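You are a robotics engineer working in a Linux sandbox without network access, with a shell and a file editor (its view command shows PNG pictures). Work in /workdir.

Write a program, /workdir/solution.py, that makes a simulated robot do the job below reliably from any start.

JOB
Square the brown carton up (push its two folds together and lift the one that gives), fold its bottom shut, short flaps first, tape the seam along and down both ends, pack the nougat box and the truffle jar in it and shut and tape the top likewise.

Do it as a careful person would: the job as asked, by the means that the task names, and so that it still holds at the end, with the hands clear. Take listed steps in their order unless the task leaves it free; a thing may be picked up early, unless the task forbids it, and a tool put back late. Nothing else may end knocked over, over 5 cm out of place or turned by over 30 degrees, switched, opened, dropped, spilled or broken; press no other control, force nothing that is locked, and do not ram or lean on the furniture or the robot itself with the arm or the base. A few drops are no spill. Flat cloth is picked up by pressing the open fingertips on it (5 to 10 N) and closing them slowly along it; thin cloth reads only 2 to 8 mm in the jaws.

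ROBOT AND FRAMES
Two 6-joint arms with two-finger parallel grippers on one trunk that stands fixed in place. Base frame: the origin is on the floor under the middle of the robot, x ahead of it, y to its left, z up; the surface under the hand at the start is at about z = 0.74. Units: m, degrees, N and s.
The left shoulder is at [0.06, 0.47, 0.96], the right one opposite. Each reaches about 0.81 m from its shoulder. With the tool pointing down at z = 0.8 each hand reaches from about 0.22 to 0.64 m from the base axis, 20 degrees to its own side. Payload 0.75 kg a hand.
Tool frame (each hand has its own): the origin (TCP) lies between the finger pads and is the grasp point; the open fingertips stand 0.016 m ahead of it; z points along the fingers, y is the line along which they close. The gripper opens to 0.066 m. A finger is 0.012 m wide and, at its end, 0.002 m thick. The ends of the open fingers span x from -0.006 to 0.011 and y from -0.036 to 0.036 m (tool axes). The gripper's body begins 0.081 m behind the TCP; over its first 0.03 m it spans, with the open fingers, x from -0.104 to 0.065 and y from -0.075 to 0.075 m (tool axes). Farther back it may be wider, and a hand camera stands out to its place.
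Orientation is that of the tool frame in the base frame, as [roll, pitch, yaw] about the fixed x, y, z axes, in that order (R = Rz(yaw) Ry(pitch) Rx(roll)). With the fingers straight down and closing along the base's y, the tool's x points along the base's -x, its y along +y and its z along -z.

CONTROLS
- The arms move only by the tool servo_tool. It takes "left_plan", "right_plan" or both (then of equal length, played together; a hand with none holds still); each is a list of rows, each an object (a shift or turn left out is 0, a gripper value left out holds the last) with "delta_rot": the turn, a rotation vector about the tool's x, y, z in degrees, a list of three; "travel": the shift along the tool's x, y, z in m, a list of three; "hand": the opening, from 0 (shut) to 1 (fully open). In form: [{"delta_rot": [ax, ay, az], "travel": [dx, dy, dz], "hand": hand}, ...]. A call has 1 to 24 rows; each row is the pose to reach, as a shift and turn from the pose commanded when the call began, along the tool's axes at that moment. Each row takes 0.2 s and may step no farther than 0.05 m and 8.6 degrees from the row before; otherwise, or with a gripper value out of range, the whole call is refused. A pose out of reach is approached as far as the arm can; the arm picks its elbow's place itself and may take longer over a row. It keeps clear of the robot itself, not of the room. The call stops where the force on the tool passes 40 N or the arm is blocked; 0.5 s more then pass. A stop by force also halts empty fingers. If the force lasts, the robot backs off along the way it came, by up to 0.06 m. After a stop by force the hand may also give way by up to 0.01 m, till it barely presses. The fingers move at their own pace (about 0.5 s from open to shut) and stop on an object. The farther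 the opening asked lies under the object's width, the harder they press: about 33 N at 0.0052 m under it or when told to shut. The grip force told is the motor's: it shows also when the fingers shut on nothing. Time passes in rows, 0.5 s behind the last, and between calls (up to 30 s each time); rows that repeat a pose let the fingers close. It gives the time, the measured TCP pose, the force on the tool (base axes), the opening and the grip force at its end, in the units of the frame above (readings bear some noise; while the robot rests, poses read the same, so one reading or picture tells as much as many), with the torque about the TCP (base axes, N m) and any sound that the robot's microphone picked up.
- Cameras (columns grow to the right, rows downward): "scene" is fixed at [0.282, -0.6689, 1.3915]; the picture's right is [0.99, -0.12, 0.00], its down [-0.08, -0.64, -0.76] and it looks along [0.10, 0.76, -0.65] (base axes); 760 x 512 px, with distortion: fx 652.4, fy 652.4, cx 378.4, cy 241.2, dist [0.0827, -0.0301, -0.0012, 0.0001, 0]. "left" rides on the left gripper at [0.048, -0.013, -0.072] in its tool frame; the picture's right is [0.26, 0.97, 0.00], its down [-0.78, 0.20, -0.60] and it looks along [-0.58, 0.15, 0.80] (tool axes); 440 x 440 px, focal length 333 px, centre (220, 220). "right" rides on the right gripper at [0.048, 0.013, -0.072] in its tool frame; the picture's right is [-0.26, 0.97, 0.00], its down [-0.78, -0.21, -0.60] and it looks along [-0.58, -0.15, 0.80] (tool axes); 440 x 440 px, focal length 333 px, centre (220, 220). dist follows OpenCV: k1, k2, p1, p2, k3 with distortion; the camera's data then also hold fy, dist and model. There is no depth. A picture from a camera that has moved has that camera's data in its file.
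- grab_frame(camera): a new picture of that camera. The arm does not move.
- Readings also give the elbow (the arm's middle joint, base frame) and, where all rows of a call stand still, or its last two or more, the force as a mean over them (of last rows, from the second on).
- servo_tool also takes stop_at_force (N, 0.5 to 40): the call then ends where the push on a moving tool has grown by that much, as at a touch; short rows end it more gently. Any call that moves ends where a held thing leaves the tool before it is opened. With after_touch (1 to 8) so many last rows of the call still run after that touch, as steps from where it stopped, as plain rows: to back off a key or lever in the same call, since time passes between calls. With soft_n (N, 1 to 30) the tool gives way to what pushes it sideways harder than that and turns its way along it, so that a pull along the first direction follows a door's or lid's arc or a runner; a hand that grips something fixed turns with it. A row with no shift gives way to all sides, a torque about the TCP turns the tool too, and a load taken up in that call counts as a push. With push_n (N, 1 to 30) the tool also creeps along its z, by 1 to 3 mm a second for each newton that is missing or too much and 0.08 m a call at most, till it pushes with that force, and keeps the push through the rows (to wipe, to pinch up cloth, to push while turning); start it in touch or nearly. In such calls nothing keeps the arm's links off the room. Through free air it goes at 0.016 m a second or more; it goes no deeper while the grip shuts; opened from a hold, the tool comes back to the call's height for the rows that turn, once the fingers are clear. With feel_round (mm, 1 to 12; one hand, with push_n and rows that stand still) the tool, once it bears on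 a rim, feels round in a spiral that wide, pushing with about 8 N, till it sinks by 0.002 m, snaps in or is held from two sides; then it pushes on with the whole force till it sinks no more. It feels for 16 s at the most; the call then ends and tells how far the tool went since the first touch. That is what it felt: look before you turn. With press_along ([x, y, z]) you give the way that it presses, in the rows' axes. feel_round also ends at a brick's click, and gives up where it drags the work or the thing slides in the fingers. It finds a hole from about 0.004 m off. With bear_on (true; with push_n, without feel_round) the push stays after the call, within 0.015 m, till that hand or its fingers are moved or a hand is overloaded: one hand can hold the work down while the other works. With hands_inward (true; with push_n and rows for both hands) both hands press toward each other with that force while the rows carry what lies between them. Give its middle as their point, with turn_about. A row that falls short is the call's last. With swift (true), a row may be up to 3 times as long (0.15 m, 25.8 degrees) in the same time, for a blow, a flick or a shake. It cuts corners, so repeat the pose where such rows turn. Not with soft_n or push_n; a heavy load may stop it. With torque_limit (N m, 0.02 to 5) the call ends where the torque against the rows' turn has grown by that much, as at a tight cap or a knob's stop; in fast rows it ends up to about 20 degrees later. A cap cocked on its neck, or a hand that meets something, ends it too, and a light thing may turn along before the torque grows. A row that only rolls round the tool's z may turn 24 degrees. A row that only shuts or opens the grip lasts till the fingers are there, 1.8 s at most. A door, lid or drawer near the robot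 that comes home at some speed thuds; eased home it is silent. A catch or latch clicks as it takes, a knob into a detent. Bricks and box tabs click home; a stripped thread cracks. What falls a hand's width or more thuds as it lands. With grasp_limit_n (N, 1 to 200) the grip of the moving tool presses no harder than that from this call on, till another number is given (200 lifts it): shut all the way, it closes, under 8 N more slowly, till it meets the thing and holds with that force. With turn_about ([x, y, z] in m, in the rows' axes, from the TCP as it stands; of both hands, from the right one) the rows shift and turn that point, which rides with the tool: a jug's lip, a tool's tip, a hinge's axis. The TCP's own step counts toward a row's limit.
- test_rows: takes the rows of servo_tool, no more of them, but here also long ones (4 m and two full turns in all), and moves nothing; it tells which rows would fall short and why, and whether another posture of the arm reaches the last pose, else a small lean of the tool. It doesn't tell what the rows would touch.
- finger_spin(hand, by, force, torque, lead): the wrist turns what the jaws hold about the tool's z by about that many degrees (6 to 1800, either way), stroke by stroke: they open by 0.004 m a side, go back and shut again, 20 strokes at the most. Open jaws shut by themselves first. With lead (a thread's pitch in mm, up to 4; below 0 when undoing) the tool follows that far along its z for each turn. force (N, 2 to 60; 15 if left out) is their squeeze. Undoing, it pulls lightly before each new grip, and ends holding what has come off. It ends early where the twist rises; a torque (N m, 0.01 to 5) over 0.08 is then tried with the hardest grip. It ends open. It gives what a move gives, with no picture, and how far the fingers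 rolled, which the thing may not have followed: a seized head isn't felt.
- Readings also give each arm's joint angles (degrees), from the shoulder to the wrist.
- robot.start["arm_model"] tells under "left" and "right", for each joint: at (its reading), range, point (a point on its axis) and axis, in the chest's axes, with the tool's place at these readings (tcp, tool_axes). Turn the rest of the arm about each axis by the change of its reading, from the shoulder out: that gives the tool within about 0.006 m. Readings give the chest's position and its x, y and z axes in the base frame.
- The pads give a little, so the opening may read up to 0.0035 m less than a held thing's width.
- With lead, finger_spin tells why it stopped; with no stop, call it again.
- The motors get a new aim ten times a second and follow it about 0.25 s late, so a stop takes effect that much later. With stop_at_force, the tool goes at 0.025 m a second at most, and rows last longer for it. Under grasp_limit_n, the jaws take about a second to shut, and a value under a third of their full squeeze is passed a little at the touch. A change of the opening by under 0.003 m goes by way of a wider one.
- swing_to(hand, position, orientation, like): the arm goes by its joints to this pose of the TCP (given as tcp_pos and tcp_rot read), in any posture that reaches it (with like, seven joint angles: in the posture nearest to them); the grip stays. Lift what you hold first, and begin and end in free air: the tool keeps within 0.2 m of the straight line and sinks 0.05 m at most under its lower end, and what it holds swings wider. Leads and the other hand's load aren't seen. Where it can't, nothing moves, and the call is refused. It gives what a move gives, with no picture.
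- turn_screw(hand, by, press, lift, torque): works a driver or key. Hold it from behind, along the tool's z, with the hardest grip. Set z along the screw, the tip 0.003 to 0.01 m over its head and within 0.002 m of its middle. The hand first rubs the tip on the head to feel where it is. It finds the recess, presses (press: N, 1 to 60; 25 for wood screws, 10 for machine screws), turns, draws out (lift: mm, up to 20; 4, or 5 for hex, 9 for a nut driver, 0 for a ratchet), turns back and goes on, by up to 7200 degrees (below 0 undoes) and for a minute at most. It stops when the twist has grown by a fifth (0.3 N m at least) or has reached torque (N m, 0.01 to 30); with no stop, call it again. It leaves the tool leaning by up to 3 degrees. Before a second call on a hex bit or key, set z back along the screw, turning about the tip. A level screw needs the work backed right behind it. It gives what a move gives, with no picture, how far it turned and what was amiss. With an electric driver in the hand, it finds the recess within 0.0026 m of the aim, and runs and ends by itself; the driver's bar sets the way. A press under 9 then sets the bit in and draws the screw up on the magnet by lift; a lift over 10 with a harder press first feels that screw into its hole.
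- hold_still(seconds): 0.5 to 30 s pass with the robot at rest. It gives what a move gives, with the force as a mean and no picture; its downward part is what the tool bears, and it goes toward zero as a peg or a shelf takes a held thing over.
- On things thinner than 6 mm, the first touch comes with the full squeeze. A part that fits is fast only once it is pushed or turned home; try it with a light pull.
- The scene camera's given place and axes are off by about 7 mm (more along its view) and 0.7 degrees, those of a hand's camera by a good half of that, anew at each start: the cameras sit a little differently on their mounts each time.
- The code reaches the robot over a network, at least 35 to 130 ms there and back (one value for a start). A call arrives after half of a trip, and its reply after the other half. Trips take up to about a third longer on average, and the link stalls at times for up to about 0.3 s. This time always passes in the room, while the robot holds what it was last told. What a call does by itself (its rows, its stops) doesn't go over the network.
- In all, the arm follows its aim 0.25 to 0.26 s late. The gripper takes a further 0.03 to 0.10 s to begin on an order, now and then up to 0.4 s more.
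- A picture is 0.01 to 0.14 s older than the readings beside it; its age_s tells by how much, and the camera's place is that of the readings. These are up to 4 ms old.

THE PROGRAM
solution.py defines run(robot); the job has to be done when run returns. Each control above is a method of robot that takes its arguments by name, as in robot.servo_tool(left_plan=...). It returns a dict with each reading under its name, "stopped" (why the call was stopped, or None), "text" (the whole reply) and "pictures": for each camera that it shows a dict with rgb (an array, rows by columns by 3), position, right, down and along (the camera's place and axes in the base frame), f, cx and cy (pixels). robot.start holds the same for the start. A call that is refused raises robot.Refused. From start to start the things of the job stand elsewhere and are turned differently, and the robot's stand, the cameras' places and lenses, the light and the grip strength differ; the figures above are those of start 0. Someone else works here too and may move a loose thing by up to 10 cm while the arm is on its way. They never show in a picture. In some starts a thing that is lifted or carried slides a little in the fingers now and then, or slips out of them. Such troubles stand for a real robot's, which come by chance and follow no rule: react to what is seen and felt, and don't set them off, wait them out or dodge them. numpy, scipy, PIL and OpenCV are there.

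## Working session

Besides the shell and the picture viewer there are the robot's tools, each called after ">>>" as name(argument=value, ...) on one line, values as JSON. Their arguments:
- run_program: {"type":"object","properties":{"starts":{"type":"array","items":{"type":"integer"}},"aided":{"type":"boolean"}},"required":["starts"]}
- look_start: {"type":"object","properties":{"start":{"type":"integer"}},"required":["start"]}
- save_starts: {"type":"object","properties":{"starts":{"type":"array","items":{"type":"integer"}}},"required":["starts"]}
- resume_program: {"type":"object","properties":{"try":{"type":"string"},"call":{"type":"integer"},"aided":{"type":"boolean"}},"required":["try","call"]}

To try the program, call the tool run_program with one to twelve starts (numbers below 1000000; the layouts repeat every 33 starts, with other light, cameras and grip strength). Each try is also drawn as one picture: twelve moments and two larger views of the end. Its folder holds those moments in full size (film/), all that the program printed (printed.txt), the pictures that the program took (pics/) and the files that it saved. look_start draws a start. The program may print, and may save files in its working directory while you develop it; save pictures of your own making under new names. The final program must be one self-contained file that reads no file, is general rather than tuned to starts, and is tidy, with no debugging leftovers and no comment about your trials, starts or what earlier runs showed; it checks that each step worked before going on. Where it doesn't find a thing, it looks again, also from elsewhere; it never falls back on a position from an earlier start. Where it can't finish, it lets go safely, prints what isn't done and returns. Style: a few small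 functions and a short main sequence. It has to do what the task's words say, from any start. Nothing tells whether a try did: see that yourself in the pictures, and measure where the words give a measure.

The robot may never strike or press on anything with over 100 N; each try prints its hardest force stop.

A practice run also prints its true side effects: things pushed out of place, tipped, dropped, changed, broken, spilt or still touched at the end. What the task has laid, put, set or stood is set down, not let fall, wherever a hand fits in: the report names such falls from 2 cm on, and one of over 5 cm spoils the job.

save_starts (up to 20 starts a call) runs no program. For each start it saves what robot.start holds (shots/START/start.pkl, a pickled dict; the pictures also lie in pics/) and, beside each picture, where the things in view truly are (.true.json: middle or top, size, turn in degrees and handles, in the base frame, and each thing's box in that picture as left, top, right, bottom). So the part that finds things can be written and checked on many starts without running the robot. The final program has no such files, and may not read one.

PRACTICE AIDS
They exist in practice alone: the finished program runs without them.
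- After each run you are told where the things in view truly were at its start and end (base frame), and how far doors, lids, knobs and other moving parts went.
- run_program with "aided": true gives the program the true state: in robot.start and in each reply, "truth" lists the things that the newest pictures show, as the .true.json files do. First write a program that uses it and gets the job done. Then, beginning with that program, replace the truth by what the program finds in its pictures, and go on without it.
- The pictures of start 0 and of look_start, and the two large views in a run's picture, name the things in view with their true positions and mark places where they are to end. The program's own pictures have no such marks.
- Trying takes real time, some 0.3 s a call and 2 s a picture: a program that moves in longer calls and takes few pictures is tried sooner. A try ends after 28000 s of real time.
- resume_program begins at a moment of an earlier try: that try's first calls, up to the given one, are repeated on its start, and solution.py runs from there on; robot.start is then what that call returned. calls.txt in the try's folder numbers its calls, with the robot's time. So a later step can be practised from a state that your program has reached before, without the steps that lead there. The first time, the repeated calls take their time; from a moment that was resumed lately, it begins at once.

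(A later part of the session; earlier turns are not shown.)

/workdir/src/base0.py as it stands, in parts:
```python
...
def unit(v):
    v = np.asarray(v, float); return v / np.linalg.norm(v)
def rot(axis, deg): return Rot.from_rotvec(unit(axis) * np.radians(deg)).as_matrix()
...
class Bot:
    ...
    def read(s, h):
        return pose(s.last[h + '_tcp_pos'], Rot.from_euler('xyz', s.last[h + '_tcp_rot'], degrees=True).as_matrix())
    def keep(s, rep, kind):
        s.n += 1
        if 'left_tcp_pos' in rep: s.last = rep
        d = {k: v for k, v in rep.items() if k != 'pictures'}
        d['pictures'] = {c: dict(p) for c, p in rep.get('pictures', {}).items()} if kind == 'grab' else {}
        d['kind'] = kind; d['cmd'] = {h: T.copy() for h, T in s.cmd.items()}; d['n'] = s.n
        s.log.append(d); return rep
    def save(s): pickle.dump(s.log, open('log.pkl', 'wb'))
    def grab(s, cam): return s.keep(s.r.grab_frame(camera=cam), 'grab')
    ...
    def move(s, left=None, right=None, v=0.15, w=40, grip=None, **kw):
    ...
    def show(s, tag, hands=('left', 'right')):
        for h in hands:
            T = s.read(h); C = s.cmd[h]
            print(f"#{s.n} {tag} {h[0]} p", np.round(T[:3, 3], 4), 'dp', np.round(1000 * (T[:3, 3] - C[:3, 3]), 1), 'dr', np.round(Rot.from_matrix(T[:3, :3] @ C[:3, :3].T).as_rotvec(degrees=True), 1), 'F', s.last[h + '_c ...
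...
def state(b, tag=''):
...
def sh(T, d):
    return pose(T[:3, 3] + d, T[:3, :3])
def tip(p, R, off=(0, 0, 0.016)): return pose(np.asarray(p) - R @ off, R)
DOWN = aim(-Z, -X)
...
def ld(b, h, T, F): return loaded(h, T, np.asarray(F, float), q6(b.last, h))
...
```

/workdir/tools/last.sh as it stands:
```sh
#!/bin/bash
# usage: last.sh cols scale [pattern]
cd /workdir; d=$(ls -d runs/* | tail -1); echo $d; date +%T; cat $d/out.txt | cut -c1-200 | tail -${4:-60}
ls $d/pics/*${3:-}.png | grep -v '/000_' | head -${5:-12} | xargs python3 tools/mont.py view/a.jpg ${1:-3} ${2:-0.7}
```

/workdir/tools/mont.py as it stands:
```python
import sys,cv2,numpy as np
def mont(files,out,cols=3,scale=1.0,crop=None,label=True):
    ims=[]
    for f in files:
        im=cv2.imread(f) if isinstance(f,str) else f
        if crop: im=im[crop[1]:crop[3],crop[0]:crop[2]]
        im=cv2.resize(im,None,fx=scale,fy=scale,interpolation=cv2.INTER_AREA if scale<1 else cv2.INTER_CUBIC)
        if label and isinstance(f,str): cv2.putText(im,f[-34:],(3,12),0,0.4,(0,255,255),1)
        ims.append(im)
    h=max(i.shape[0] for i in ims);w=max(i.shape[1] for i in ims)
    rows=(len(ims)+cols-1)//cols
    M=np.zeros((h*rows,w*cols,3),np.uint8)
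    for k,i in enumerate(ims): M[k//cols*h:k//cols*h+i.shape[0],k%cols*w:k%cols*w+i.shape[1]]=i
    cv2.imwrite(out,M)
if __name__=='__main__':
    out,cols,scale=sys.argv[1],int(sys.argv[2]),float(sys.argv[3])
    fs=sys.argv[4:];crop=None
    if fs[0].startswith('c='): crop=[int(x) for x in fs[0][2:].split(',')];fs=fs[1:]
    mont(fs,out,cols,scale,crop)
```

>>> resume_program(try="runs/008_start26", call=6, aided=true)

```text
start 26: the program ran to its end; ended at 74 s after 68 calls; force stops 1, the hardest at 40 N; side effects: order right is still touched; order back is still touched; order left is still touched; picture: runs/013_start26/film.png
truly, at the start (base frame, m): brown carton middle [0.455, 0.02, 0.742], turned -90.0 degrees; nougat box middle [0.508, 0.251, 0.757], turned -147.0 degrees; brown carton inside top [0.41, 0.02, 0.813], turned -90.0 degrees; truffle jar middle [0.363, -0.264, 0.776], turned -54.0 degrees; brown carton back bottom flap middle [0.369, -0.12, 0.751], turned to 0.0 degrees (shut 90.0, open 0.0); brown carton left bottom flap middle [0.373, 0.05, 0.748], turned to 0.0 degrees (shut 90.0, open 0.0); brown carton front bottom flap middle [0.369, 0.02, 0.742], turned to 0.0 degrees (shut 90.0, open 0.0); brown carton left wall middle [0.455, 0.05, 0.748], turned to 2.0 degrees (shut 90.0, open 0.0); brown carton back wall middle [0.455, -0.12, 0.751], turned to 178.0 degrees (shut 90.0, open 0.0); brown carton right wall middle [0.455, -0.15, 0.744], turned to 2.0 degrees (shut 90.0, open 0.0); brown carton left top flap middle [0.537, 0.05, 0.748], turned to 0.0 degrees (shut 90.0, open 0.0); brown carton back top flap middle [0.541, -0.12, 0.751], turned to 0.0 degrees (shut 90.0, open 0.0); brown carton right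 top flap middle [0.537, -0.15, 0.744], turned to -0.0 degrees (shut 90.0, open 0.0); brown carton front top flap middle [0.541, 0.02, 0.742], turned to 0.0 degrees (shut 90.0, open 0.0); red tape gun middle [0.489, -0.416, 0.769], turned 10.0 degrees
truly, at the end (base frame, m): brown carton middle [0.461, 0.022, 0.742], turned -91.0 degrees; nougat box middle [0.451, 0.496, 0.757], turned -178.0 degrees; brown carton inside top [0.417, 0.023, 0.813], turned -91.0 degrees; brown carton left wall middle [0.462, 0.056, 0.767], turned to 17.8 degrees (shut 90.0, open 0.0); brown carton right wall middle [0.458, -0.146, 0.763], turned to 17.8 degrees (shut 90.0, open 0.0); brown carton back wall middle [0.459, -0.112, 0.788], turned to 162.2 degrees (shut 90.0, open 0.0); brown carton left bottom flap middle [0.38, 0.057, 0.767], turned to 0.0 degrees (shut 90.0, open 0.0); brown carton left top flap middle [0.545, 0.054, 0.767], turned to 0.0 degrees (shut 90.0, open 0.0); brown carton right bottom flap middle [0.376, -0.144, 0.763], turned to -0.0 degrees (shut 90.0, open 0.0); brown carton back bottom flap middle [0.372, -0.11, 0.788], turned to 0.0 degrees (shut 90.0, open 0.0); brown carton front bottom flap middle [0.375, 0.023, 0.742], turned to 0.0 degrees (shut 90.0, open 0.0); brown carton front top flap middle [0.548, 0.02, 0.742], turned to 0.1 degrees (shut 90.0, open 0.0); brown carton back top flap middle [0.545, -0.113, 0.788], turned to 0.0 degrees (shut 90.0, open 0.0); red tape gun middle [0.489, -0.416, 0.769], turned 10.0 degrees; leaflet middle [0.824, -0.05, 0.873], turned -90.0 degrees
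truly, parts that move: brown carton back bottom flap turns from 90 (shut) to 0 (open) degrees: 0 at the start, 0 to 0 on the way, 0 at the end; brown carton left bottom flap turns from 90 (shut) to 0 (open) degrees: 0 at the start, 0 to 0 on the way, 0 at the end; brown carton front bottom flap turns from 90 (shut) to 0 (open) degrees: 0 at the start, 0 to 0 on the way, 0 at the end; brown carton left wall turns from 90 (shut) to 0 (open) degrees: 2 at the start, 2 to 17.8 on the way, 17.8 at the end; brown carton back wall turns from 90 (shut) to 0 (open) degrees: 178 at the start, 162.2 to 178 on the way, 162.2 at the end; brown carton right wall turns from 90 (shut) to 0 (open) degrees: 2 at the start, 2 to 17.8 on the way, 17.8 at the end; brown carton left top flap turns from 90 (shut) to 0 (open) degrees: 0 at the start, 0 to 0 on the way, 0 at the end; brown carton back top flap turns from 90 (shut) to 0 (open) degrees: 0 at the start, 0 to 0 on the way, 0 at the end
```

```bash
cd /workdir; tools/last.sh 4 0.7 t
```

```text
runs/013_start26
12:00:35
dz {'left': np.float64(0.0006557109001348212), 'right': np.float64(0.0003557109001348542)}
TEST 8 0 0.002 0.0001 0.0003
STOPPED 18 stopped in row 7 (left hand): the force on the tool passed its limit at 40 N (the readings are from after the stop); the commanded pose is now the measured one
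#19 stop l p [0.4599 0.1264 0.7576] dp [0. 0. 0.] dr [0. 0. 0.] F [-0.9, 3.0, -0.4] gap 0.0136
#19 stop r p [ 0.4586 -0.2289  0.758 ] dp [0. 0. 0.] dr [0. 0. 0.] F [3.0, -0.7, 0.9] gap 0.0
dz {'left': np.float64(0.0012830957392775295), 'right': np.float64(0.0005830957392776066)}
TEST 18 0 0.002 0.0003 0.001
14 0 2.0 [0.419, 0.025, 0.814] 0.351 [-9.7, 21.6, 3.8] [-8.9, -18.5, 1.9]
14 0.012 2.0 [0.418, 0.025, 0.814] 0.351 [-8.8, 19.9, 2.9] [-0.6, -14.3, -5.5]
14 0.024 2.0 [0.418, 0.027, 0.817] 0.35 [-8.4, 18.0, 2.5] [-0.4, -13.5, -5.8]
14 0.05 2.0 [0.418, 0.032, 0.825] 0.348 [-7.1, 19.9, 1.8] [2.1, -12.3, -5.0]
dz {'left': np.float64(0.0008435935394490619), 'right': np.float64(0.000143593539449028)}
TEST 30 0.0005 0.005 0.0007 0.0051
14 0 2.0 [0.419, 0.027, 0.814] 0.358 [-6.5, 18.9, 3.4] [-7.2, -17.7, 5.2]
14 0.012 2.0 [0.419, 0.027, 0.814] 0.358 [-5.9, 17.7, 2.7] [1.0, -12.6, -6.4]
14 0.024 2.2 [0.419, 0.028, 0.816] 0.358 [-5.6, 17.1, 1.5] [1.4, -14.2, -6.0]
14 0.05 17.8 [0.417, 0.023, 0.814] 0.352 [-4.2, 16.3, 2.8] [0.1, -11.3, -5.6]
```

```bash
cd /workdir; tail -2 runs/013_start26/calls.txt; cat >> src/base0.py <<'E'
def restore(b, run, n=-1):
    L = pickle.load(open(f'/workdir/runs/{run}/log.pkl', 'rb'))
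    b.cmd = L[n if n < 0 else n - 1]['cmd']; b.show('restored')
E
cat > exp/e5.py <<'E'
def run(robot):
    b = Bot(robot)
    try:
        restore(b, '013_start26')
        l0 = (b.read('left') @ [0, 0, .016, 1])[:3]; r0 = (b.read('right') @ [0, 0, .016, 1])[:3]
        def arc(a, F=0):
            r = np.radians(a); r1 = np.radians(17.8); d = 0.14 * (np.cos(r1) - np.cos(r)); t = np.interp(a, [18, 70], [30, 48])
            return ld(b, 'left', tip(l0 - d * .3 * Y - 0.002 * Z, rot(X, -t) @ DOWN), -F * Y), ld(b, 'right', tip(r0 + d * .7 * Y + 0.14 * (np.sin(r) - np.sin(r1)) * Z + 0.004 * Z, rot(X, t) @ DOWN), F * Y)
        a0 = 18; b.grab('scene')
        for a in (30, 45, 60, 75, 90, 100, 90, 80, 70, 60, 45, 30):
            P = [arc(x, 4 * (a > a0)) for x in np.linspace(a0, a, 6)[1:]]; a0 = a
            b.move(left=[p[0] for p in P], right=[p[1] for p in P], v=0.05); state(b, f'cmd {a}')
            if a in (100,): b.grab('scene'); b.grab('right'); b.grab('left'); b.show('')
        b.move(left=sh(b.cmd['left'], [0, .1, .1]), right=sh(b.cmd['right'], [0, -.1, .1])); state(b)
        for i in range(2): b.keep(robot.hold_still(seconds=15), 'h'); state(b)
        b.grab('scene')
    except ValueError: pass
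    finally:
        b.save()
E
cat src/base0.py exp/e5.py > solution.py
```

```text
73 74.2 s servo_tool
74 74.3 s grab_frame
```

>>> resume_program(try="runs/013_start26", call=74, aided=true)

```text
start 26: the program ran to its end; ended at 123 s after 20 calls; force stops 1, the hardest at 40 N; side effects: none; picture: runs/014_start26/film.png
truly, at the start (base frame, m): brown carton middle [0.455, 0.02, 0.742], turned -90.0 degrees; nougat box middle [0.508, 0.251, 0.757], turned -147.0 degrees; brown carton inside top [0.41, 0.02, 0.813], turned -90.0 degrees; truffle jar middle [0.363, -0.264, 0.776], turned -54.0 degrees; brown carton back bottom flap middle [0.369, -0.12, 0.751], turned to 0.0 degrees (shut 90.0, open 0.0); brown carton left bottom flap middle [0.373, 0.05, 0.748], turned to 0.0 degrees (shut 90.0, open 0.0); brown carton front bottom flap middle [0.369, 0.02, 0.742], turned to 0.0 degrees (shut 90.0, open 0.0); brown carton left wall middle [0.455, 0.05, 0.748], turned to 2.0 degrees (shut 90.0, open 0.0); brown carton back wall middle [0.455, -0.12, 0.751], turned to 178.0 degrees (shut 90.0, open 0.0); brown carton right wall middle [0.455, -0.15, 0.744], turned to 2.0 degrees (shut 90.0, open 0.0); brown carton left top flap middle [0.537, 0.05, 0.748], turned to 0.0 degrees (shut 90.0, open 0.0); brown carton back top flap middle [0.541, -0.12, 0.751], turned to 0.0 degrees (shut 90.0, open 0.0); brown carton right top flap middle [0.537, -0.15, 0.744], turned to -0.0 degrees (shut 90.0, open 0.0); brown carton front top flap middle [0.541, 0.02, 0.742], turned to 0.0 degrees (shut 90.0, open 0.0); red tape gun middle [0.489, -0.416, 0.769], turned 10.0 degrees
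truly, at the end (base frame, m): brown carton middle [0.466, 0.01, 0.742], turned -93.0 degrees; nougat box middle [0.451, 0.496, 0.757], turned -178.0 degrees; brown carton inside top [0.421, 0.013, 0.813], turned -93.0 degrees; brown carton left wall middle [0.469, 0.054, 0.786], turned to 35.1 degrees (shut 90.0, open 0.0); brown carton left bottom flap middle [0.386, 0.059, 0.786], turned to 0.0 degrees (shut 90.0, open 0.0); red tape gun middle [0.489, -0.416, 0.769], turned 10.0 degrees; brown carton left top flap middle [0.551, 0.049, 0.786], turned to 0.0 degrees (shut 90.0, open 0.0); brown carton right wall middle [0.457, -0.148, 0.782], turned to 35.1 degrees (shut 90.0, open 0.0); brown carton back wall middle [0.459, -0.104, 0.826], turned to 144.9 degrees (shut 90.0, open 0.0); brown carton right top flap middle [0.539, -0.153, 0.782], turned to -0.0 degrees (shut 90.0, open 0.0); brown carton back bottom flap middle [0.373, -0.099, 0.826], turned to 0.0 degrees (shut 90.0, open 0.0); brown carton back top flap middle [0.545, -0.109, 0.826], turned to 0.0 degrees (shut 90.0, open 0.0); leaflet middle [0.824, -0.05, 0.873], turned -90.0 degrees
truly, parts that move: brown carton back bottom flap turns from 90 (shut) to 0 (open) degrees: 0 at the start, 0 to 0 on the way, 0 at the end; brown carton left bottom flap turns from 90 (shut) to 0 (open) degrees: 0 at the start, 0 to 0 on the way, 0 at the end; brown carton front bottom flap turns from 90 (shut) to 0 (open) degrees: 0 at the start, 0 to 0.1 on the way, 0.1 at the end; brown carton left wall turns from 90 (shut) to 0 (open) degrees: 2 at the start, 2 to 100.5 on the way, 35.1 at the end; brown carton back wall turns from 90 (shut) to 0 (open) degrees: 178 at the start, 79.5 to 178 on the way, 144.9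 at the end; brown carton right wall turns from 90 (shut) to 0 (open) degrees: 2 at the start, 2 to 100.5 on the way, 35.1 at the end; brown carton left top flap turns from 90 (shut) to 0 (open) degrees: 0 at the start, 0 to 0 on the way, 0 at the end; brown carton back top flap turns from 90 (shut) to 0 (open) degrees: 0 at the start, 0 to 0 on the way, 0 at the end
```

```bash
cd /workdir; tools/last.sh 2 0.6
```

```text
runs/014_start26
12:03:43
#0 restored l p [0.4634 0.1299 0.7571] dp [21.4 32.6 -3.5] dr [ 1.  -0.3  3. ] F [-4.8, 15.9, 2.4] gap 0.0
#0 restored r p [ 0.4498 -0.2217  0.7996] dp [  7.8 -24.9 -13.7] dr [-1.3  1.1 -3.1] F [1.2, -11.6, -5.2] gap 0.0
#2 t=76 cmd 30 a=28.9 None 
#3 t=78 cmd 45 a=45.2 None 
#4 t=79 cmd 60 a=62.6 None 
#5 t=80 cmd 75 a=82.0 None 
#6 t=81 cmd 90 a=98.9 None 
#7 t=82 cmd 100 a=100.5 None 
#10  l p [0.4651 0.0884 0.7543] dp [ 9.5 12.6 -0.2] dr [-0.1 -0.1  1.5] F [-7.2, 11.8, 2.9] gap 0.0
#10  r p [ 0.448  -0.1176  0.8966] dp [  5.8 -12.1  -0.8] dr [-0.5  0.3 -1.7] F [-8.3, -11.8, 1.7] gap 0.0
#11 t=84 cmd 90 a=97.7 ([0.459, -0.027, 0.743], -94.0, 1) 
#12 t=85 cmd 80 a=89.6 ([0.458, -0.026, 0.742], -94.0, 0) 
#13 t=86 cmd 70 a=84.1 ([0.458, -0.026, 0.742], -94.0, 0) 
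#14 t=87 cmd 60 a=77.0 ([0.46, -0.023, 0.742], -94.0, 0) 
#15 t=88 cmd 45 a=53.7 ([0.463, -0.001, 0.742], -92.0, 0) 
#16 t=90 cmd 30 a=35.7 ([0.464, 0.01, 0.742], -92.0, 0) 
#17 t=91  a=35.1 ([0.466, 0.01, 0.742], -93.0, 0) 
#18 t=107  a=35.1 ([0.466, 0.01, 0.742], -93.0, 0) 
#19 t=123  a=35.1 ([0.466, 0.01, 0.742], -93.0, 0) 
```

View /workdir/view/a.jpg

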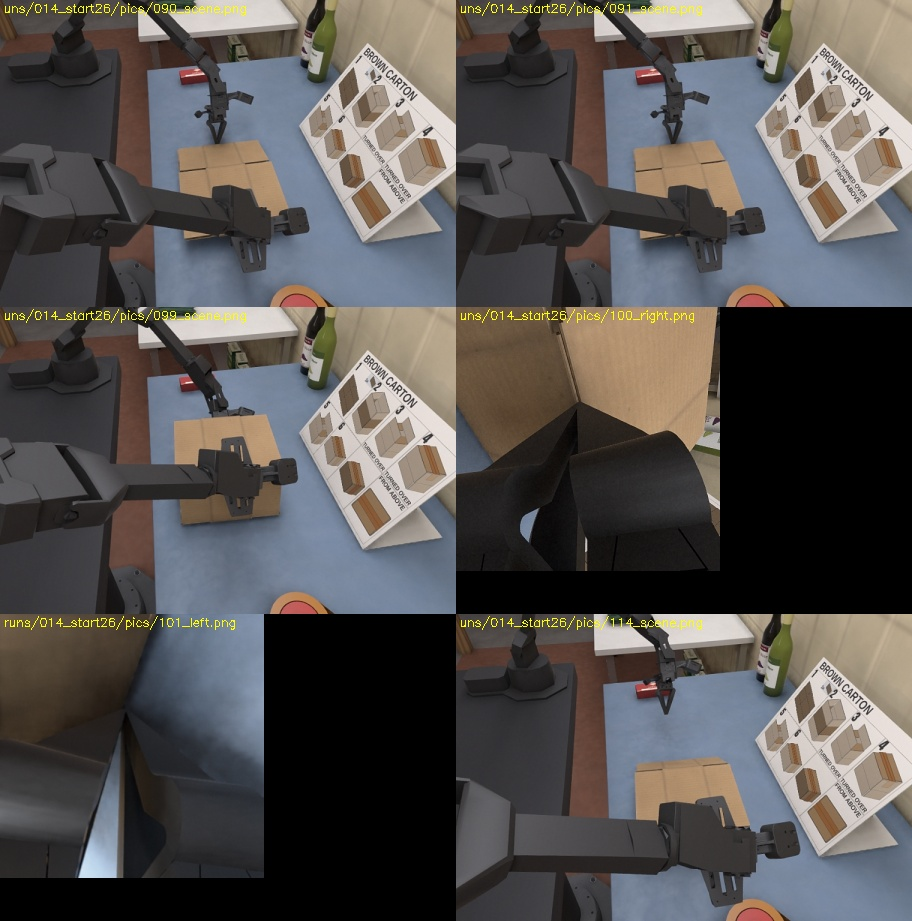

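```bash
cd /workdir; cat > exp/e5.py <<'E'
def run(robot):
    b = Bot(robot)
    try:
        restore(b, '014_start26', 7); b.grab('scene'); b.grab('right')
        for i in range(4):
            b.move(left=sh(b.cmd['left'], [0, .015, .015]), right=sh(b.cmd['right'], [0, -.02, .02])); state(b); b.show('')
        for i in (2, 2, 5, 15): b.keep(robot.hold_still(seconds=i), 'h'); state(b)
        b.grab('scene');b.grab('right')
    except ValueError: pass
    finally:
        b.save()
E
cat src/base0.py exp/e5.py > solution.py
```

```text
(no output)
```

>>> resume_program(try="runs/014_start26", call=81, aided=true)

```text
start 26: the program ran to its end; ended at 112 s after 12 calls; force stops 0; side effects: none; picture: runs/015_start26/film.png
truly, at the start (base frame, m): brown carton middle [0.455, 0.02, 0.742], turned -90.0 degrees; nougat box middle [0.508, 0.251, 0.757], turned -147.0 degrees; brown carton inside top [0.41, 0.02, 0.813], turned -90.0 degrees; truffle jar middle [0.363, -0.264, 0.776], turned -54.0 degrees; brown carton back bottom flap middle [0.369, -0.12, 0.751], turned to 0.0 degrees (shut 90.0, open 0.0); brown carton left bottom flap middle [0.373, 0.05, 0.748], turned to 0.0 degrees (shut 90.0, open 0.0); brown carton front bottom flap middle [0.369, 0.02, 0.742], turned to 0.0 degrees (shut 90.0, open 0.0); brown carton left wall middle [0.455, 0.05, 0.748], turned to 2.0 degrees (shut 90.0, open 0.0); brown carton back wall middle [0.455, -0.12, 0.751], turned to 178.0 degrees (shut 90.0, open 0.0); brown carton right wall middle [0.455, -0.15, 0.744], turned to 2.0 degrees (shut 90.0, open 0.0); brown carton left top flap middle [0.537, 0.05, 0.748], turned to 0.0 degrees (shut 90.0, open 0.0); brown carton back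 top flap middle [0.541, -0.12, 0.751], turned to 0.0 degrees (shut 90.0, open 0.0); brown carton right top flap middle [0.537, -0.15, 0.744], turned to -0.0 degrees (shut 90.0, open 0.0); brown carton front top flap middle [0.541, 0.02, 0.742], turned to 0.0 degrees (shut 90.0, open 0.0); red tape gun middle [0.489, -0.416, 0.769], turned 10.0 degrees
truly, at the end (base frame, m): brown carton middle [0.444, -0.015, 0.742], turned -101.0 degrees; nougat box middle [0.451, 0.496, 0.757], turned -178.0 degrees; brown carton inside top [0.4, -0.006, 0.813], turned -101.0 degrees; brown carton left wall middle [0.454, 0.035, 0.794], turned to 43.9 degrees (shut 90.0, open 0.0); brown carton left bottom flap middle [0.373, 0.051, 0.794], turned to 0.0 degrees (shut 90.0, open 0.0); brown carton left top flap middle [0.534, 0.019, 0.794], turned to 0.0 degrees (shut 90.0, open 0.0); brown carton back wall middle [0.424, -0.114, 0.843], turned to 136.1 degrees (shut 90.0, open 0.0); brown carton back top flap middle [0.509, -0.13, 0.843], turned to 0.0 degrees (shut 90.0, open 0.0); brown carton back bottom flap middle [0.339, -0.097, 0.843], turned to 0.0 degrees (shut 90.0, open 0.0); brown carton right wall middle [0.414, -0.164, 0.791], turned to 43.9 degrees (shut 90.0, open 0.0); brown carton right top flap middle [0.495, -0.18, 0.791], turned to -0.0 degrees (shut 90.0, open 0.0); brown carton right bottom flap middle [0.333, -0.147, 0.791], turned to -0.0 degrees (shut 90.0, open 0.0); red tape gun middle [0.489, -0.416, 0.769], turned 10.0 degrees; leaflet middle [0.824, -0.05, 0.873], turned -90.0 degrees
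truly, parts that move: brown carton back bottom flap turns from 90 (shut) to 0 (open) degrees: 0 at the start, 0 to 0 on the way, 0 at the end; brown carton left bottom flap turns from 90 (shut) to 0 (open) degrees: 0 at the start, 0 to 0 on the way, 0 at the end; brown carton front bottom flap turns from 90 (shut) to 0 (open) degrees: 0 at the start, 0 to 0.6 on the way, 0.6 at the end; brown carton left wall turns from 90 (shut) to 0 (open) degrees: 2 at the start, 2 to 100.5 on the way, 43.9 at the end; brown carton back wall turns from 90 (shut) to 0 (open) degrees: 178 at the start, 79.5 to 178 on the way, 136.1 at the end; brown carton right wall turns from 90 (shut) to 0 (open) degrees: 2 at the start, 2 to 100.5 on the way, 43.9 at the end; brown carton left top flap turns from 90 (shut) to 0 (open) degrees: 0 at the start, 0 to 0 on the way, 0 at the end; brown carton back top flap turns from 90 (shut) to 0 (open) degrees: 0 at the start, 0 to 0 on the way, 0 at the end
```

```bash
cd /workdir; tools/last.sh 2 0.6
```

```text
runs/015_start26
12:05:20
#0 restored l p [0.4651 0.0884 0.7544] dp [ 9.5 12.6 -0.1] dr [-0.1 -0.1  1.5] F [-6.6, 11.4, 2.7] gap 0.0
#0 restored r p [ 0.4479 -0.1177  0.8965] dp [  5.7 -12.2  -0.9] dr [-0.5  0.3 -1.7] F [-7.6, -11.9, 1.6] gap 0.0
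#3 t=83  a=96.3 ([0.448, -0.025, 0.755], -95.0, 3) 
#3  l p [0.4558 0.0911 0.7574] dp [  0.2   0.3 -12.1] dr [0.3 0.7 0.5] F [6.7, -5.0, -8.6] gap 0.0
#3  r p [ 0.4384 -0.1175  0.9108] dp [-3.8  8.  -6.6] dr [-0.2  0.6  0. ] F [8.9, 4.5, -3.7] gap 0.0
#4 t=84  a=81.3 ([0.449, -0.011, 0.772], -94.0, 4) 
#4  l p [0.4564 0.1051 0.7743] dp [  0.8  -0.7 -10.2] dr [0.2 0.6 0.4] F [7.4, -3.3, -8.2] gap 0.0
#4  r p [ 0.4396 -0.1373  0.9318] dp [-2.6  8.2 -5.6] dr [-0.2  0.5  0. ] F [9.4, 4.3, -3.0] gap 0.0
#5 t=85  a=46.9 ([0.443, -0.014, 0.742], -101.0, 1) 
#5  l p [0.4546 0.1183 0.7918] dp [-1.  -2.5 -7.7] dr [0.  0.5 0.2] F [7.2, -4.8, -7.1] gap 0.0
#5  r p [ 0.4379 -0.1547  0.9535] dp [-4.3 10.8 -3.9] dr [-0.1  0.5  0.2] F [9.4, 5.0, -2.9] gap 0.0
#6 t=86  a=43.9 ([0.444, -0.015, 0.742], -101.0, 0) 
#6  l p [0.4545 0.1343 0.806 ] dp [-1.1 -1.5 -8.5] dr [-0.1  0.6  0.3] F [7.1, -3.5, -5.8] gap 0.0
#6  r p [ 0.4384 -0.1763  0.9737] dp [-3.8  9.2 -3.7] dr [-0.   0.5  0.1] F [8.9, 3.9, -1.3] gap 0.0
#7 t=88  a=43.9 ([0.444, -0.015, 0.742], -101.0, 0) 
#8 t=91  a=43.9 ([0.444, -0.015, 0.742], -101.0, 0) 
#9 t=97  a=43.9 ([0.444, -0.015, 0.742], -101.0, 0) 
#10 t=112  a=43.9 ([0.444, -0.015, 0.742], -101.0, 0) 
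```

```bash
cd /workdir; cat > exp/e5.py <<'E'
def run(robot):
    b = Bot(robot)
    try:
        restore(b, '014_start26', 7); b.grab('scene'); b.grab('right')
        r0 = (b.read('right') @ [0, 0, .016, 1])[:3]
        def arc(a, dz=-0.002):
            r, r1 = np.radians([a, 100.5])
            return tip(r0 + 0.14 * np.array([0, np.cos(r1) - np.cos(r), np.sin(r) - np.sin(r1)]) + dz * Z, rot(X, np.interp(a, [100, 140], [48, 35])) @ DOWN)
        b.move(right=arc(100.5), left=b.read('left'), v=.02); state(b)
        b.move(left=sh(b.cmd['left'], [0, .02, 0.002]), v=.03); state(b)
        b.move(left=sh(b.cmd['left'], [0, .2, .1])); state(b); a0 = 100.5
        for a in (110, 125, 140, 155, 170, 160, 150, 140, 130, 120, 110, 100):
            b.move(right=[arc(x, -0.002 if a > a0 else 0.008) for x in np.linspace(a0, a, 4)[1:]], v=0.05); a0 = a; state(b, f'cmd {a}')
            if a in (170,): b.grab('scene'); b.show('')
        b.move(right=sh(b.cmd['right'], [0, 0, .04]), v=.03); state(b)
        b.move(right=sh(b.cmd['right'], [0, -.2, .04])); state(b)
        for i in (2, 15): b.keep(robot.hold_still(seconds=i), 'h'); state(b)
        b.grab('scene');b.grab('right'); state(b)
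    except ValueError: pass
    finally:
        b.save()
E
cat src/base0.py exp/e5.py > solution.py
```

```text
(no output)
```

>>> resume_program(try="runs/014_start26", call=81, aided=true)

```text
start 26: the program ran to its end; ended at 126 s after 24 calls; force stops 0; side effects: none; picture: runs/016_start26/film.png
truly, at the start (base frame, m): brown carton middle [0.455, 0.02, 0.742], turned -90.0 degrees; nougat box middle [0.508, 0.251, 0.757], turned -147.0 degrees; brown carton inside top [0.41, 0.02, 0.813], turned -90.0 degrees; truffle jar middle [0.363, -0.264, 0.776], turned -54.0 degrees; brown carton back bottom flap middle [0.369, -0.12, 0.751], turned to 0.0 degrees (shut 90.0, open 0.0); brown carton left bottom flap middle [0.373, 0.05, 0.748], turned to 0.0 degrees (shut 90.0, open 0.0); brown carton front bottom flap middle [0.369, 0.02, 0.742], turned to 0.0 degrees (shut 90.0, open 0.0); brown carton left wall middle [0.455, 0.05, 0.748], turned to 2.0 degrees (shut 90.0, open 0.0); brown carton back wall middle [0.455, -0.12, 0.751], turned to 178.0 degrees (shut 90.0, open 0.0); brown carton right wall middle [0.455, -0.15, 0.744], turned to 2.0 degrees (shut 90.0, open 0.0); brown carton left top flap middle [0.537, 0.05, 0.748], turned to 0.0 degrees (shut 90.0, open 0.0); brown carton back top flap middle [0.541, -0.12, 0.751], turned to 0.0 degrees (shut 90.0, open 0.0); brown carton right top flap middle [0.537, -0.15, 0.744], turned to -0.0 degrees (shut 90.0, open 0.0); brown carton front top flap middle [0.541, 0.02, 0.742], turned to 0.0 degrees (shut 90.0, open 0.0); red tape gun middle [0.489, -0.416, 0.769], turned 10.0 degrees
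truly, at the end (base frame, m): brown carton middle [0.465, 0.119, 0.742], turned -96.0 degrees; nougat box middle [0.451, 0.496, 0.757], turned -178.0 degrees; brown carton inside top [0.421, 0.123, 0.813], turned -96.0 degrees; brown carton left wall middle [0.469, 0.153, 0.769], turned to 19.4 degrees (shut 90.0, open 0.0); brown carton left bottom flap middle [0.387, 0.162, 0.769], turned to 0.0 degrees (shut 90.0, open 0.0); brown carton left top flap middle [0.551, 0.144, 0.769], turned to 0.0 degrees (shut 90.0, open 0.0); brown carton front bottom flap middle [0.38, 0.128, 0.742], turned to 0.0 degrees (shut 90.0, open 0.0); red tape gun middle [0.489, -0.416, 0.769], turned 10.0 degrees; brown carton back wall middle [0.451, -0.013, 0.792], turned to 160.6 degrees (shut 90.0, open 0.0); brown carton back bottom flap middle [0.365, -0.003, 0.792], turned to 0.0 degrees (shut 90.0, open 0.0); brown carton right wall middle [0.447, -0.047, 0.765], turned to 19.4 degrees (shut 90.0, open 0.0); brown carton back top flap middle [0.537, -0.022, 0.792], turned to 0.0 degrees (shut 90.0, open 0.0); brown carton right top flap middle [0.529, -0.056, 0.765], turned to -0.0 degrees (shut 90.0, open 0.0); brown carton right bottom flap middle [0.365, -0.038, 0.765], turned to -0.0 degrees (shut 90.0, open 0.0); white wine bottle middle [0.887, 0.42, 0.89], turned -99.0 degrees
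truly, parts that move: brown carton back bottom flap turns from 90 (shut) to 0 (open) degrees: 0 at the start, 0 to 0 on the way, 0 at the end; brown carton left bottom flap turns from 90 (shut) to 0 (open) degrees: 0 at the start, 0 to 0 on the way, 0 at the end; brown carton front bottom flap turns from 90 (shut) to 0 (open) degrees: 0 at the start, 0 to 0 on the way, 0 at the end; brown carton left wall turns from 90 (shut) to 0 (open) degrees: 2 at the start, 2 to 100.9 on the way, 19.4 at the end; brown carton back wall turns from 90 (shut) to 0 (open) degrees: 178 at the start, 79.1 to 178 on the way, 160.6 at the end; brown carton right wall turns from 90 (shut) to 0 (open) degrees: 2 at the start, 2 to 100.9 on the way, 19.4 at the end; brown carton left top flap turns from 90 (shut) to 0 (open) degrees: 0 at the start, 0 to 0 on the way, 0 at the end; brown carton back top flap turns from 90 (shut) to 0 (open) degrees: 0 at the start, 0 to 0 on the way, 0 at the end
```

```bash
cd /workdir; tools/last.sh 2 0.6
```

```text
runs/016_start26
12:07:18
#0 restored l p [0.4651 0.0884 0.7544] dp [ 9.5 12.6 -0.1] dr [-0.1 -0.1  1.5] F [-6.6, 11.4, 2.7] gap 0.0
#0 restored r p [ 0.4479 -0.1177  0.8965] dp [  5.7 -12.2  -0.9] dr [-0.5  0.3 -1.7] F [-7.6, -11.9, 1.6] gap 0.0
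#3 t=84  a=100.9 ([0.462, -0.028, 0.747], -94.0, 1) 
#4 t=85  a=95.8 ([0.456, -0.014, 0.743], -94.0, 1) 
#5 t=88  a=49.0 ([0.456, 0.041, 0.742], -93.0, 0) 
#6 t=89 cmd 110 a=49.0 ([0.456, 0.041, 0.742], -93.0, 0) 
#7 t=90 cmd 125 a=49.0 ([0.456, 0.041, 0.742], -93.0, 0) 
#8 t=92 cmd 140 a=39.1 ([0.459, 0.07, 0.742], -94.0, 0) 
#9 t=93 cmd 155 a=23.8 ([0.463, 0.102, 0.742], -95.0, 0) 
#10 t=94 cmd 170 a=9.3 ([0.466, 0.119, 0.742], -96.0, 0) 
#11  l p [0.4628 0.3054 0.8507] dp [-2.3 -3.  -5.7] dr [-0.9  0.6  0.2] F [5.4, -0.6, -4.7] gap 0.0
#11  r p [0.4432 0.     0.7845] dp [-4.8  2.6  1. ] dr [-0.5  0.5  0.2] F [-8.5, -8.3, 4.1] gap 0.0
#12 t=96 cmd 160 a=17.6 ([0.465, 0.119, 0.742], -96.0, 0) 
#13 t=97 cmd 150 a=19.4 ([0.465, 0.119, 0.742], -96.0, 0) 
#14 t=98 cmd 140 a=19.4 ([0.465, 0.119, 0.742], -96.0, 0) 
#15 t=100 cmd 130 a=19.4 ([0.465, 0.119, 0.742], -96.0, 0) 
#16 t=101 cmd 120 a=19.4 ([0.465, 0.119, 0.742], -96.0, 0) 
#17 t=102 cmd 110 a=19.4 ([0.465, 0.119, 0.742], -96.0, 0) 
#18 t=103 cmd 100 a=19.4 ([0.465, 0.119, 0.742], -96.0, 0) 
#19 t=105  a=19.4 ([0.465, 0.119, 0.742], -96.0, 0) 
#20 t=107  a=19.4 ([0.465, 0.119, 0.742], -96.0, 0) 
#21 t=110  a=19.4 ([0.465, 0.119, 0.742], -96.0, 0) 
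#22 t=126  a=19.4 ([0.465, 0.119, 0.742], -96.0, 0) 
#24 t=126  a=19.4 ([0.465, 0.119, 0.742], -96.0, 0) 
```

```bash
cd /workdir; cat > exp/e5.py <<'E'
def run(robot):
    b = Bot(robot)
    try:
        restore(b, '014_start26', 7); b.grab('scene'); b.grab('right')
        r0 = (b.read('right') @ [0, 0, .016, 1])[:3]; l0 = (b.read('left') @ [0, 0, .016, 1])[:3]
        def arc(rho, phi, F):
            r, r1, p = np.radians([rho, 100.5, phi]); t = np.interp(phi, [0, 40], [48, 65])
            R = r0 + 0.14 * np.array([0, np.cos(r1) - np.cos(r), np.sin(r) - np.sin(r1)]); L = l0 + 0.2 * np.array([0, np.cos(p) - 1, np.sin(p)])
            d = unit(L - R)
            return ld(b, 'left', tip(L, rot(X, -t) @ DOWN), -F * d), ld(b, 'right', tip(R, rot(X, t) @ DOWN), F * d)
        a0 = (100, 0, 3)
        for a in ((93, 10, 2), (90, 20, 2), (90, 30, 2), (90, 40, 2), (90, 30, 1), (90, 20, 0), (90, 10, 0), (90, 0, 0), (85, 0, 0)):
            P = [arc(*x) for x in np.linspace(a0, a, 4)[1:]]; a0 = a
            b.move(left=[p[0] for p in P], right=[p[1] for p in P], v=0.05); state(b, f'cmd {a}')
            if a[1] == 40: b.grab('scene'); b.grab('left'); b.grab('right'); b.show('')
        b.move(left=sh(b.cmd['left'], [0, .03, .005]), right=sh(b.cmd['right'], [0, -.05, .0]), v=.03); state(b)
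        b.move(left=sh(b.cmd['left'], [0, .15, .15]), right=sh(b.cmd['right'], [0, -.15, .1])); state(b)
        for i in (2, 15): b.keep(robot.hold_still(seconds=i), 'h'); state(b)
        b.grab('scene'); state(b)
    except ValueError: pass
    finally:
        b.save()
E
cat src/base0.py exp/e5.py > solution.py
```

```text
(no output)
```

>>> resume_program(try="runs/014_start26", call=81, aided=true)

```text
start 26: the program ran to its end; ended at 119 s after 19 calls; force stops 0; side effects: none; picture: runs/017_start26/film.png
truly, at the start (base frame, m): brown carton middle [0.455, 0.02, 0.742], turned -90.0 degrees; nougat box middle [0.508, 0.251, 0.757], turned -147.0 degrees; brown carton inside top [0.41, 0.02, 0.813], turned -90.0 degrees; truffle jar middle [0.363, -0.264, 0.776], turned -54.0 degrees; brown carton back bottom flap middle [0.369, -0.12, 0.751], turned to 0.0 degrees (shut 90.0, open 0.0); brown carton left bottom flap middle [0.373, 0.05, 0.748], turned to 0.0 degrees (shut 90.0, open 0.0); brown carton front bottom flap middle [0.369, 0.02, 0.742], turned to 0.0 degrees (shut 90.0, open 0.0); brown carton left wall middle [0.455, 0.05, 0.748], turned to 2.0 degrees (shut 90.0, open 0.0); brown carton back wall middle [0.455, -0.12, 0.751], turned to 178.0 degrees (shut 90.0, open 0.0); brown carton right wall middle [0.455, -0.15, 0.744], turned to 2.0 degrees (shut 90.0, open 0.0); brown carton left top flap middle [0.537, 0.05, 0.748], turned to 0.0 degrees (shut 90.0, open 0.0); brown carton back top flap middle [0.541, -0.12, 0.751], turned to 0.0 degrees (shut 90.0, open 0.0); brown carton right top flap middle [0.537, -0.15, 0.744], turned to -0.0 degrees (shut 90.0, open 0.0); brown carton front top flap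 middle [0.541, 0.02, 0.742], turned to 0.0 degrees (shut 90.0, open 0.0); red tape gun middle [0.489, -0.416, 0.769], turned 10.0 degrees
truly, at the end (base frame, m): brown carton middle [0.457, -0.028, 0.742], turned -95.0 degrees; nougat box middle [0.451, 0.496, 0.757], turned -178.0 degrees; brown carton inside top [0.412, -0.024, 0.813], turned -95.0 degrees; brown carton left wall middle [0.464, 0.059, 0.813], turned to 78.2 degrees (shut 90.0, open 0.0); brown carton left bottom flap middle [0.382, 0.066, 0.813], turned to 0.0 degrees (shut 90.0, open 0.0); red tape gun middle [0.489, -0.416, 0.769], turned 10.0 degrees; brown carton right wall middle [0.446, -0.144, 0.812], turned to 78.2 degrees (shut 90.0, open 0.0); brown carton right top flap middle [0.528, -0.152, 0.812], turned to -0.0 degrees (shut 90.0, open 0.0); brown carton right bottom flap middle [0.364, -0.137, 0.812], turned to -0.0 degrees (shut 90.0, open 0.0); brown carton back wall middle [0.454, -0.057, 0.883], turned to 101.8 degrees (shut 90.0, open 0.0); brown carton back top flap middle [0.54, -0.065, 0.882], turned to 0.0 degrees (shut 90.0, open 0.0); brown carton back bottom flap middle [0.368, -0.049, 0.882], turned to 0.0 degrees (shut 90.0, open 0.0); brown carton front bottom flap middle [0.371, -0.021, 0.742], turned to 0.0 degrees (shut 90.0, open 0.0); brown carton front top flap middle [0.543, -0.036, 0.742], turned to 0.1 degrees (shut 90.0, open 0.0)
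truly, parts that move: brown carton back bottom flap turns from 90 (shut) to 0 (open) degrees: 0 at the start, 0 to 0 on the way, 0 at the end; brown carton left bottom flap turns from 90 (shut) to 0 (open) degrees: 0 at the start, 0 to 0 on the way, 0 at the end; brown carton front bottom flap turns from 90 (shut) to 0 (open) degrees: 0 at the start, 0 to 0 on the way, 0 at the end; brown carton left wall turns from 90 (shut) to 0 (open) degrees: 2 at the start, 2 to 131.9 on the way, 78.2 at the end; brown carton back wall turns from 90 (shut) to 0 (open) degrees: 178 at the start, 48.1 to 178 on the way, 101.8 at the end; brown carton right wall turns from 90 (shut) to 0 (open) degrees: 2 at the start, 2 to 131.9 on the way, 78.2 at the end; brown carton left top flap turns from 90 (shut) to 0 (open) degrees: 0 at the start, 0 to 0 on the way, 0 at the end; brown carton back top flap turns from 90 (shut) to 0 (open) degrees: 0 at the start, 0 to 0 on the way, 0 at the end
```

```bash
cd /workdir; tools/last.sh 3 0.6
```

```text
runs/017_start26
12:09:23
#0 restored l p [0.4651 0.0884 0.7544] dp [ 9.5 12.6 -0.1] dr [-0.1 -0.1  1.5] F [-6.6, 11.4, 2.7] gap 0.0
#0 restored r p [ 0.4479 -0.1177  0.8965] dp [  5.7 -12.2  -0.9] dr [-0.5  0.3 -1.7] F [-7.6, -11.9, 1.6] gap 0.0
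#3 t=84 cmd (93, 10, 2) a=106.4 ([0.454, -0.032, 0.757], -94.0, 9) 
#4 t=85 cmd (90, 20, 2) a=113.1 ([0.454, -0.038, 0.775], -94.0, 17) 
#5 t=87 cmd (90, 30, 2) a=121.7 ([0.455, -0.044, 0.793], -94.0, 25) 
#6 t=88 cmd (90, 40, 2) a=131.6 ([0.456, -0.055, 0.807], -93.0, 33) 
#9  l p [0.4587 0.0454 0.8629] dp [ -1.3   6.8 -17.4] dr [1.4 1.1 0.7] F [0.8, 1.2, -5.5] gap 0.0
#9  r p [ 0.4442 -0.1366  0.8995] dp [-0.9  5.1  4.1] dr [-0.1 -0.5  0.1] F [2.2, 0.1, 1.8] gap 0.0
#10 t=90 cmd (90, 30, 1) a=125.0 ([0.454, -0.043, 0.795], -95.0, 32) 
#11 t=92 cmd (90, 20, 0) a=114.6 ([0.456, -0.035, 0.781], -96.0, 23) 
#12 t=93 cmd (90, 10, 0) a=102.9 ([0.456, -0.028, 0.763], -96.0, 12) 
#13 t=94 cmd (90, 0, 0) a=92.8 ([0.457, -0.026, 0.745], -96.0, 2) 
#14 t=96 cmd (85, 0, 0) a=89.9 ([0.457, -0.028, 0.745], -96.0, 2) 
#15 t=98  a=78.2 ([0.457, -0.028, 0.742], -95.0, 0) 
#16 t=100  a=78.2 ([0.457, -0.028, 0.742], -95.0, 0) 
#17 t=103  a=78.2 ([0.457, -0.028, 0.742], -95.0, 0) 
#18 t=118  a=78.2 ([0.457, -0.028, 0.742], -95.0, 0) 
#19 t=118  a=78.2 ([0.457, -0.028, 0.742], -95.0, 0) 
```

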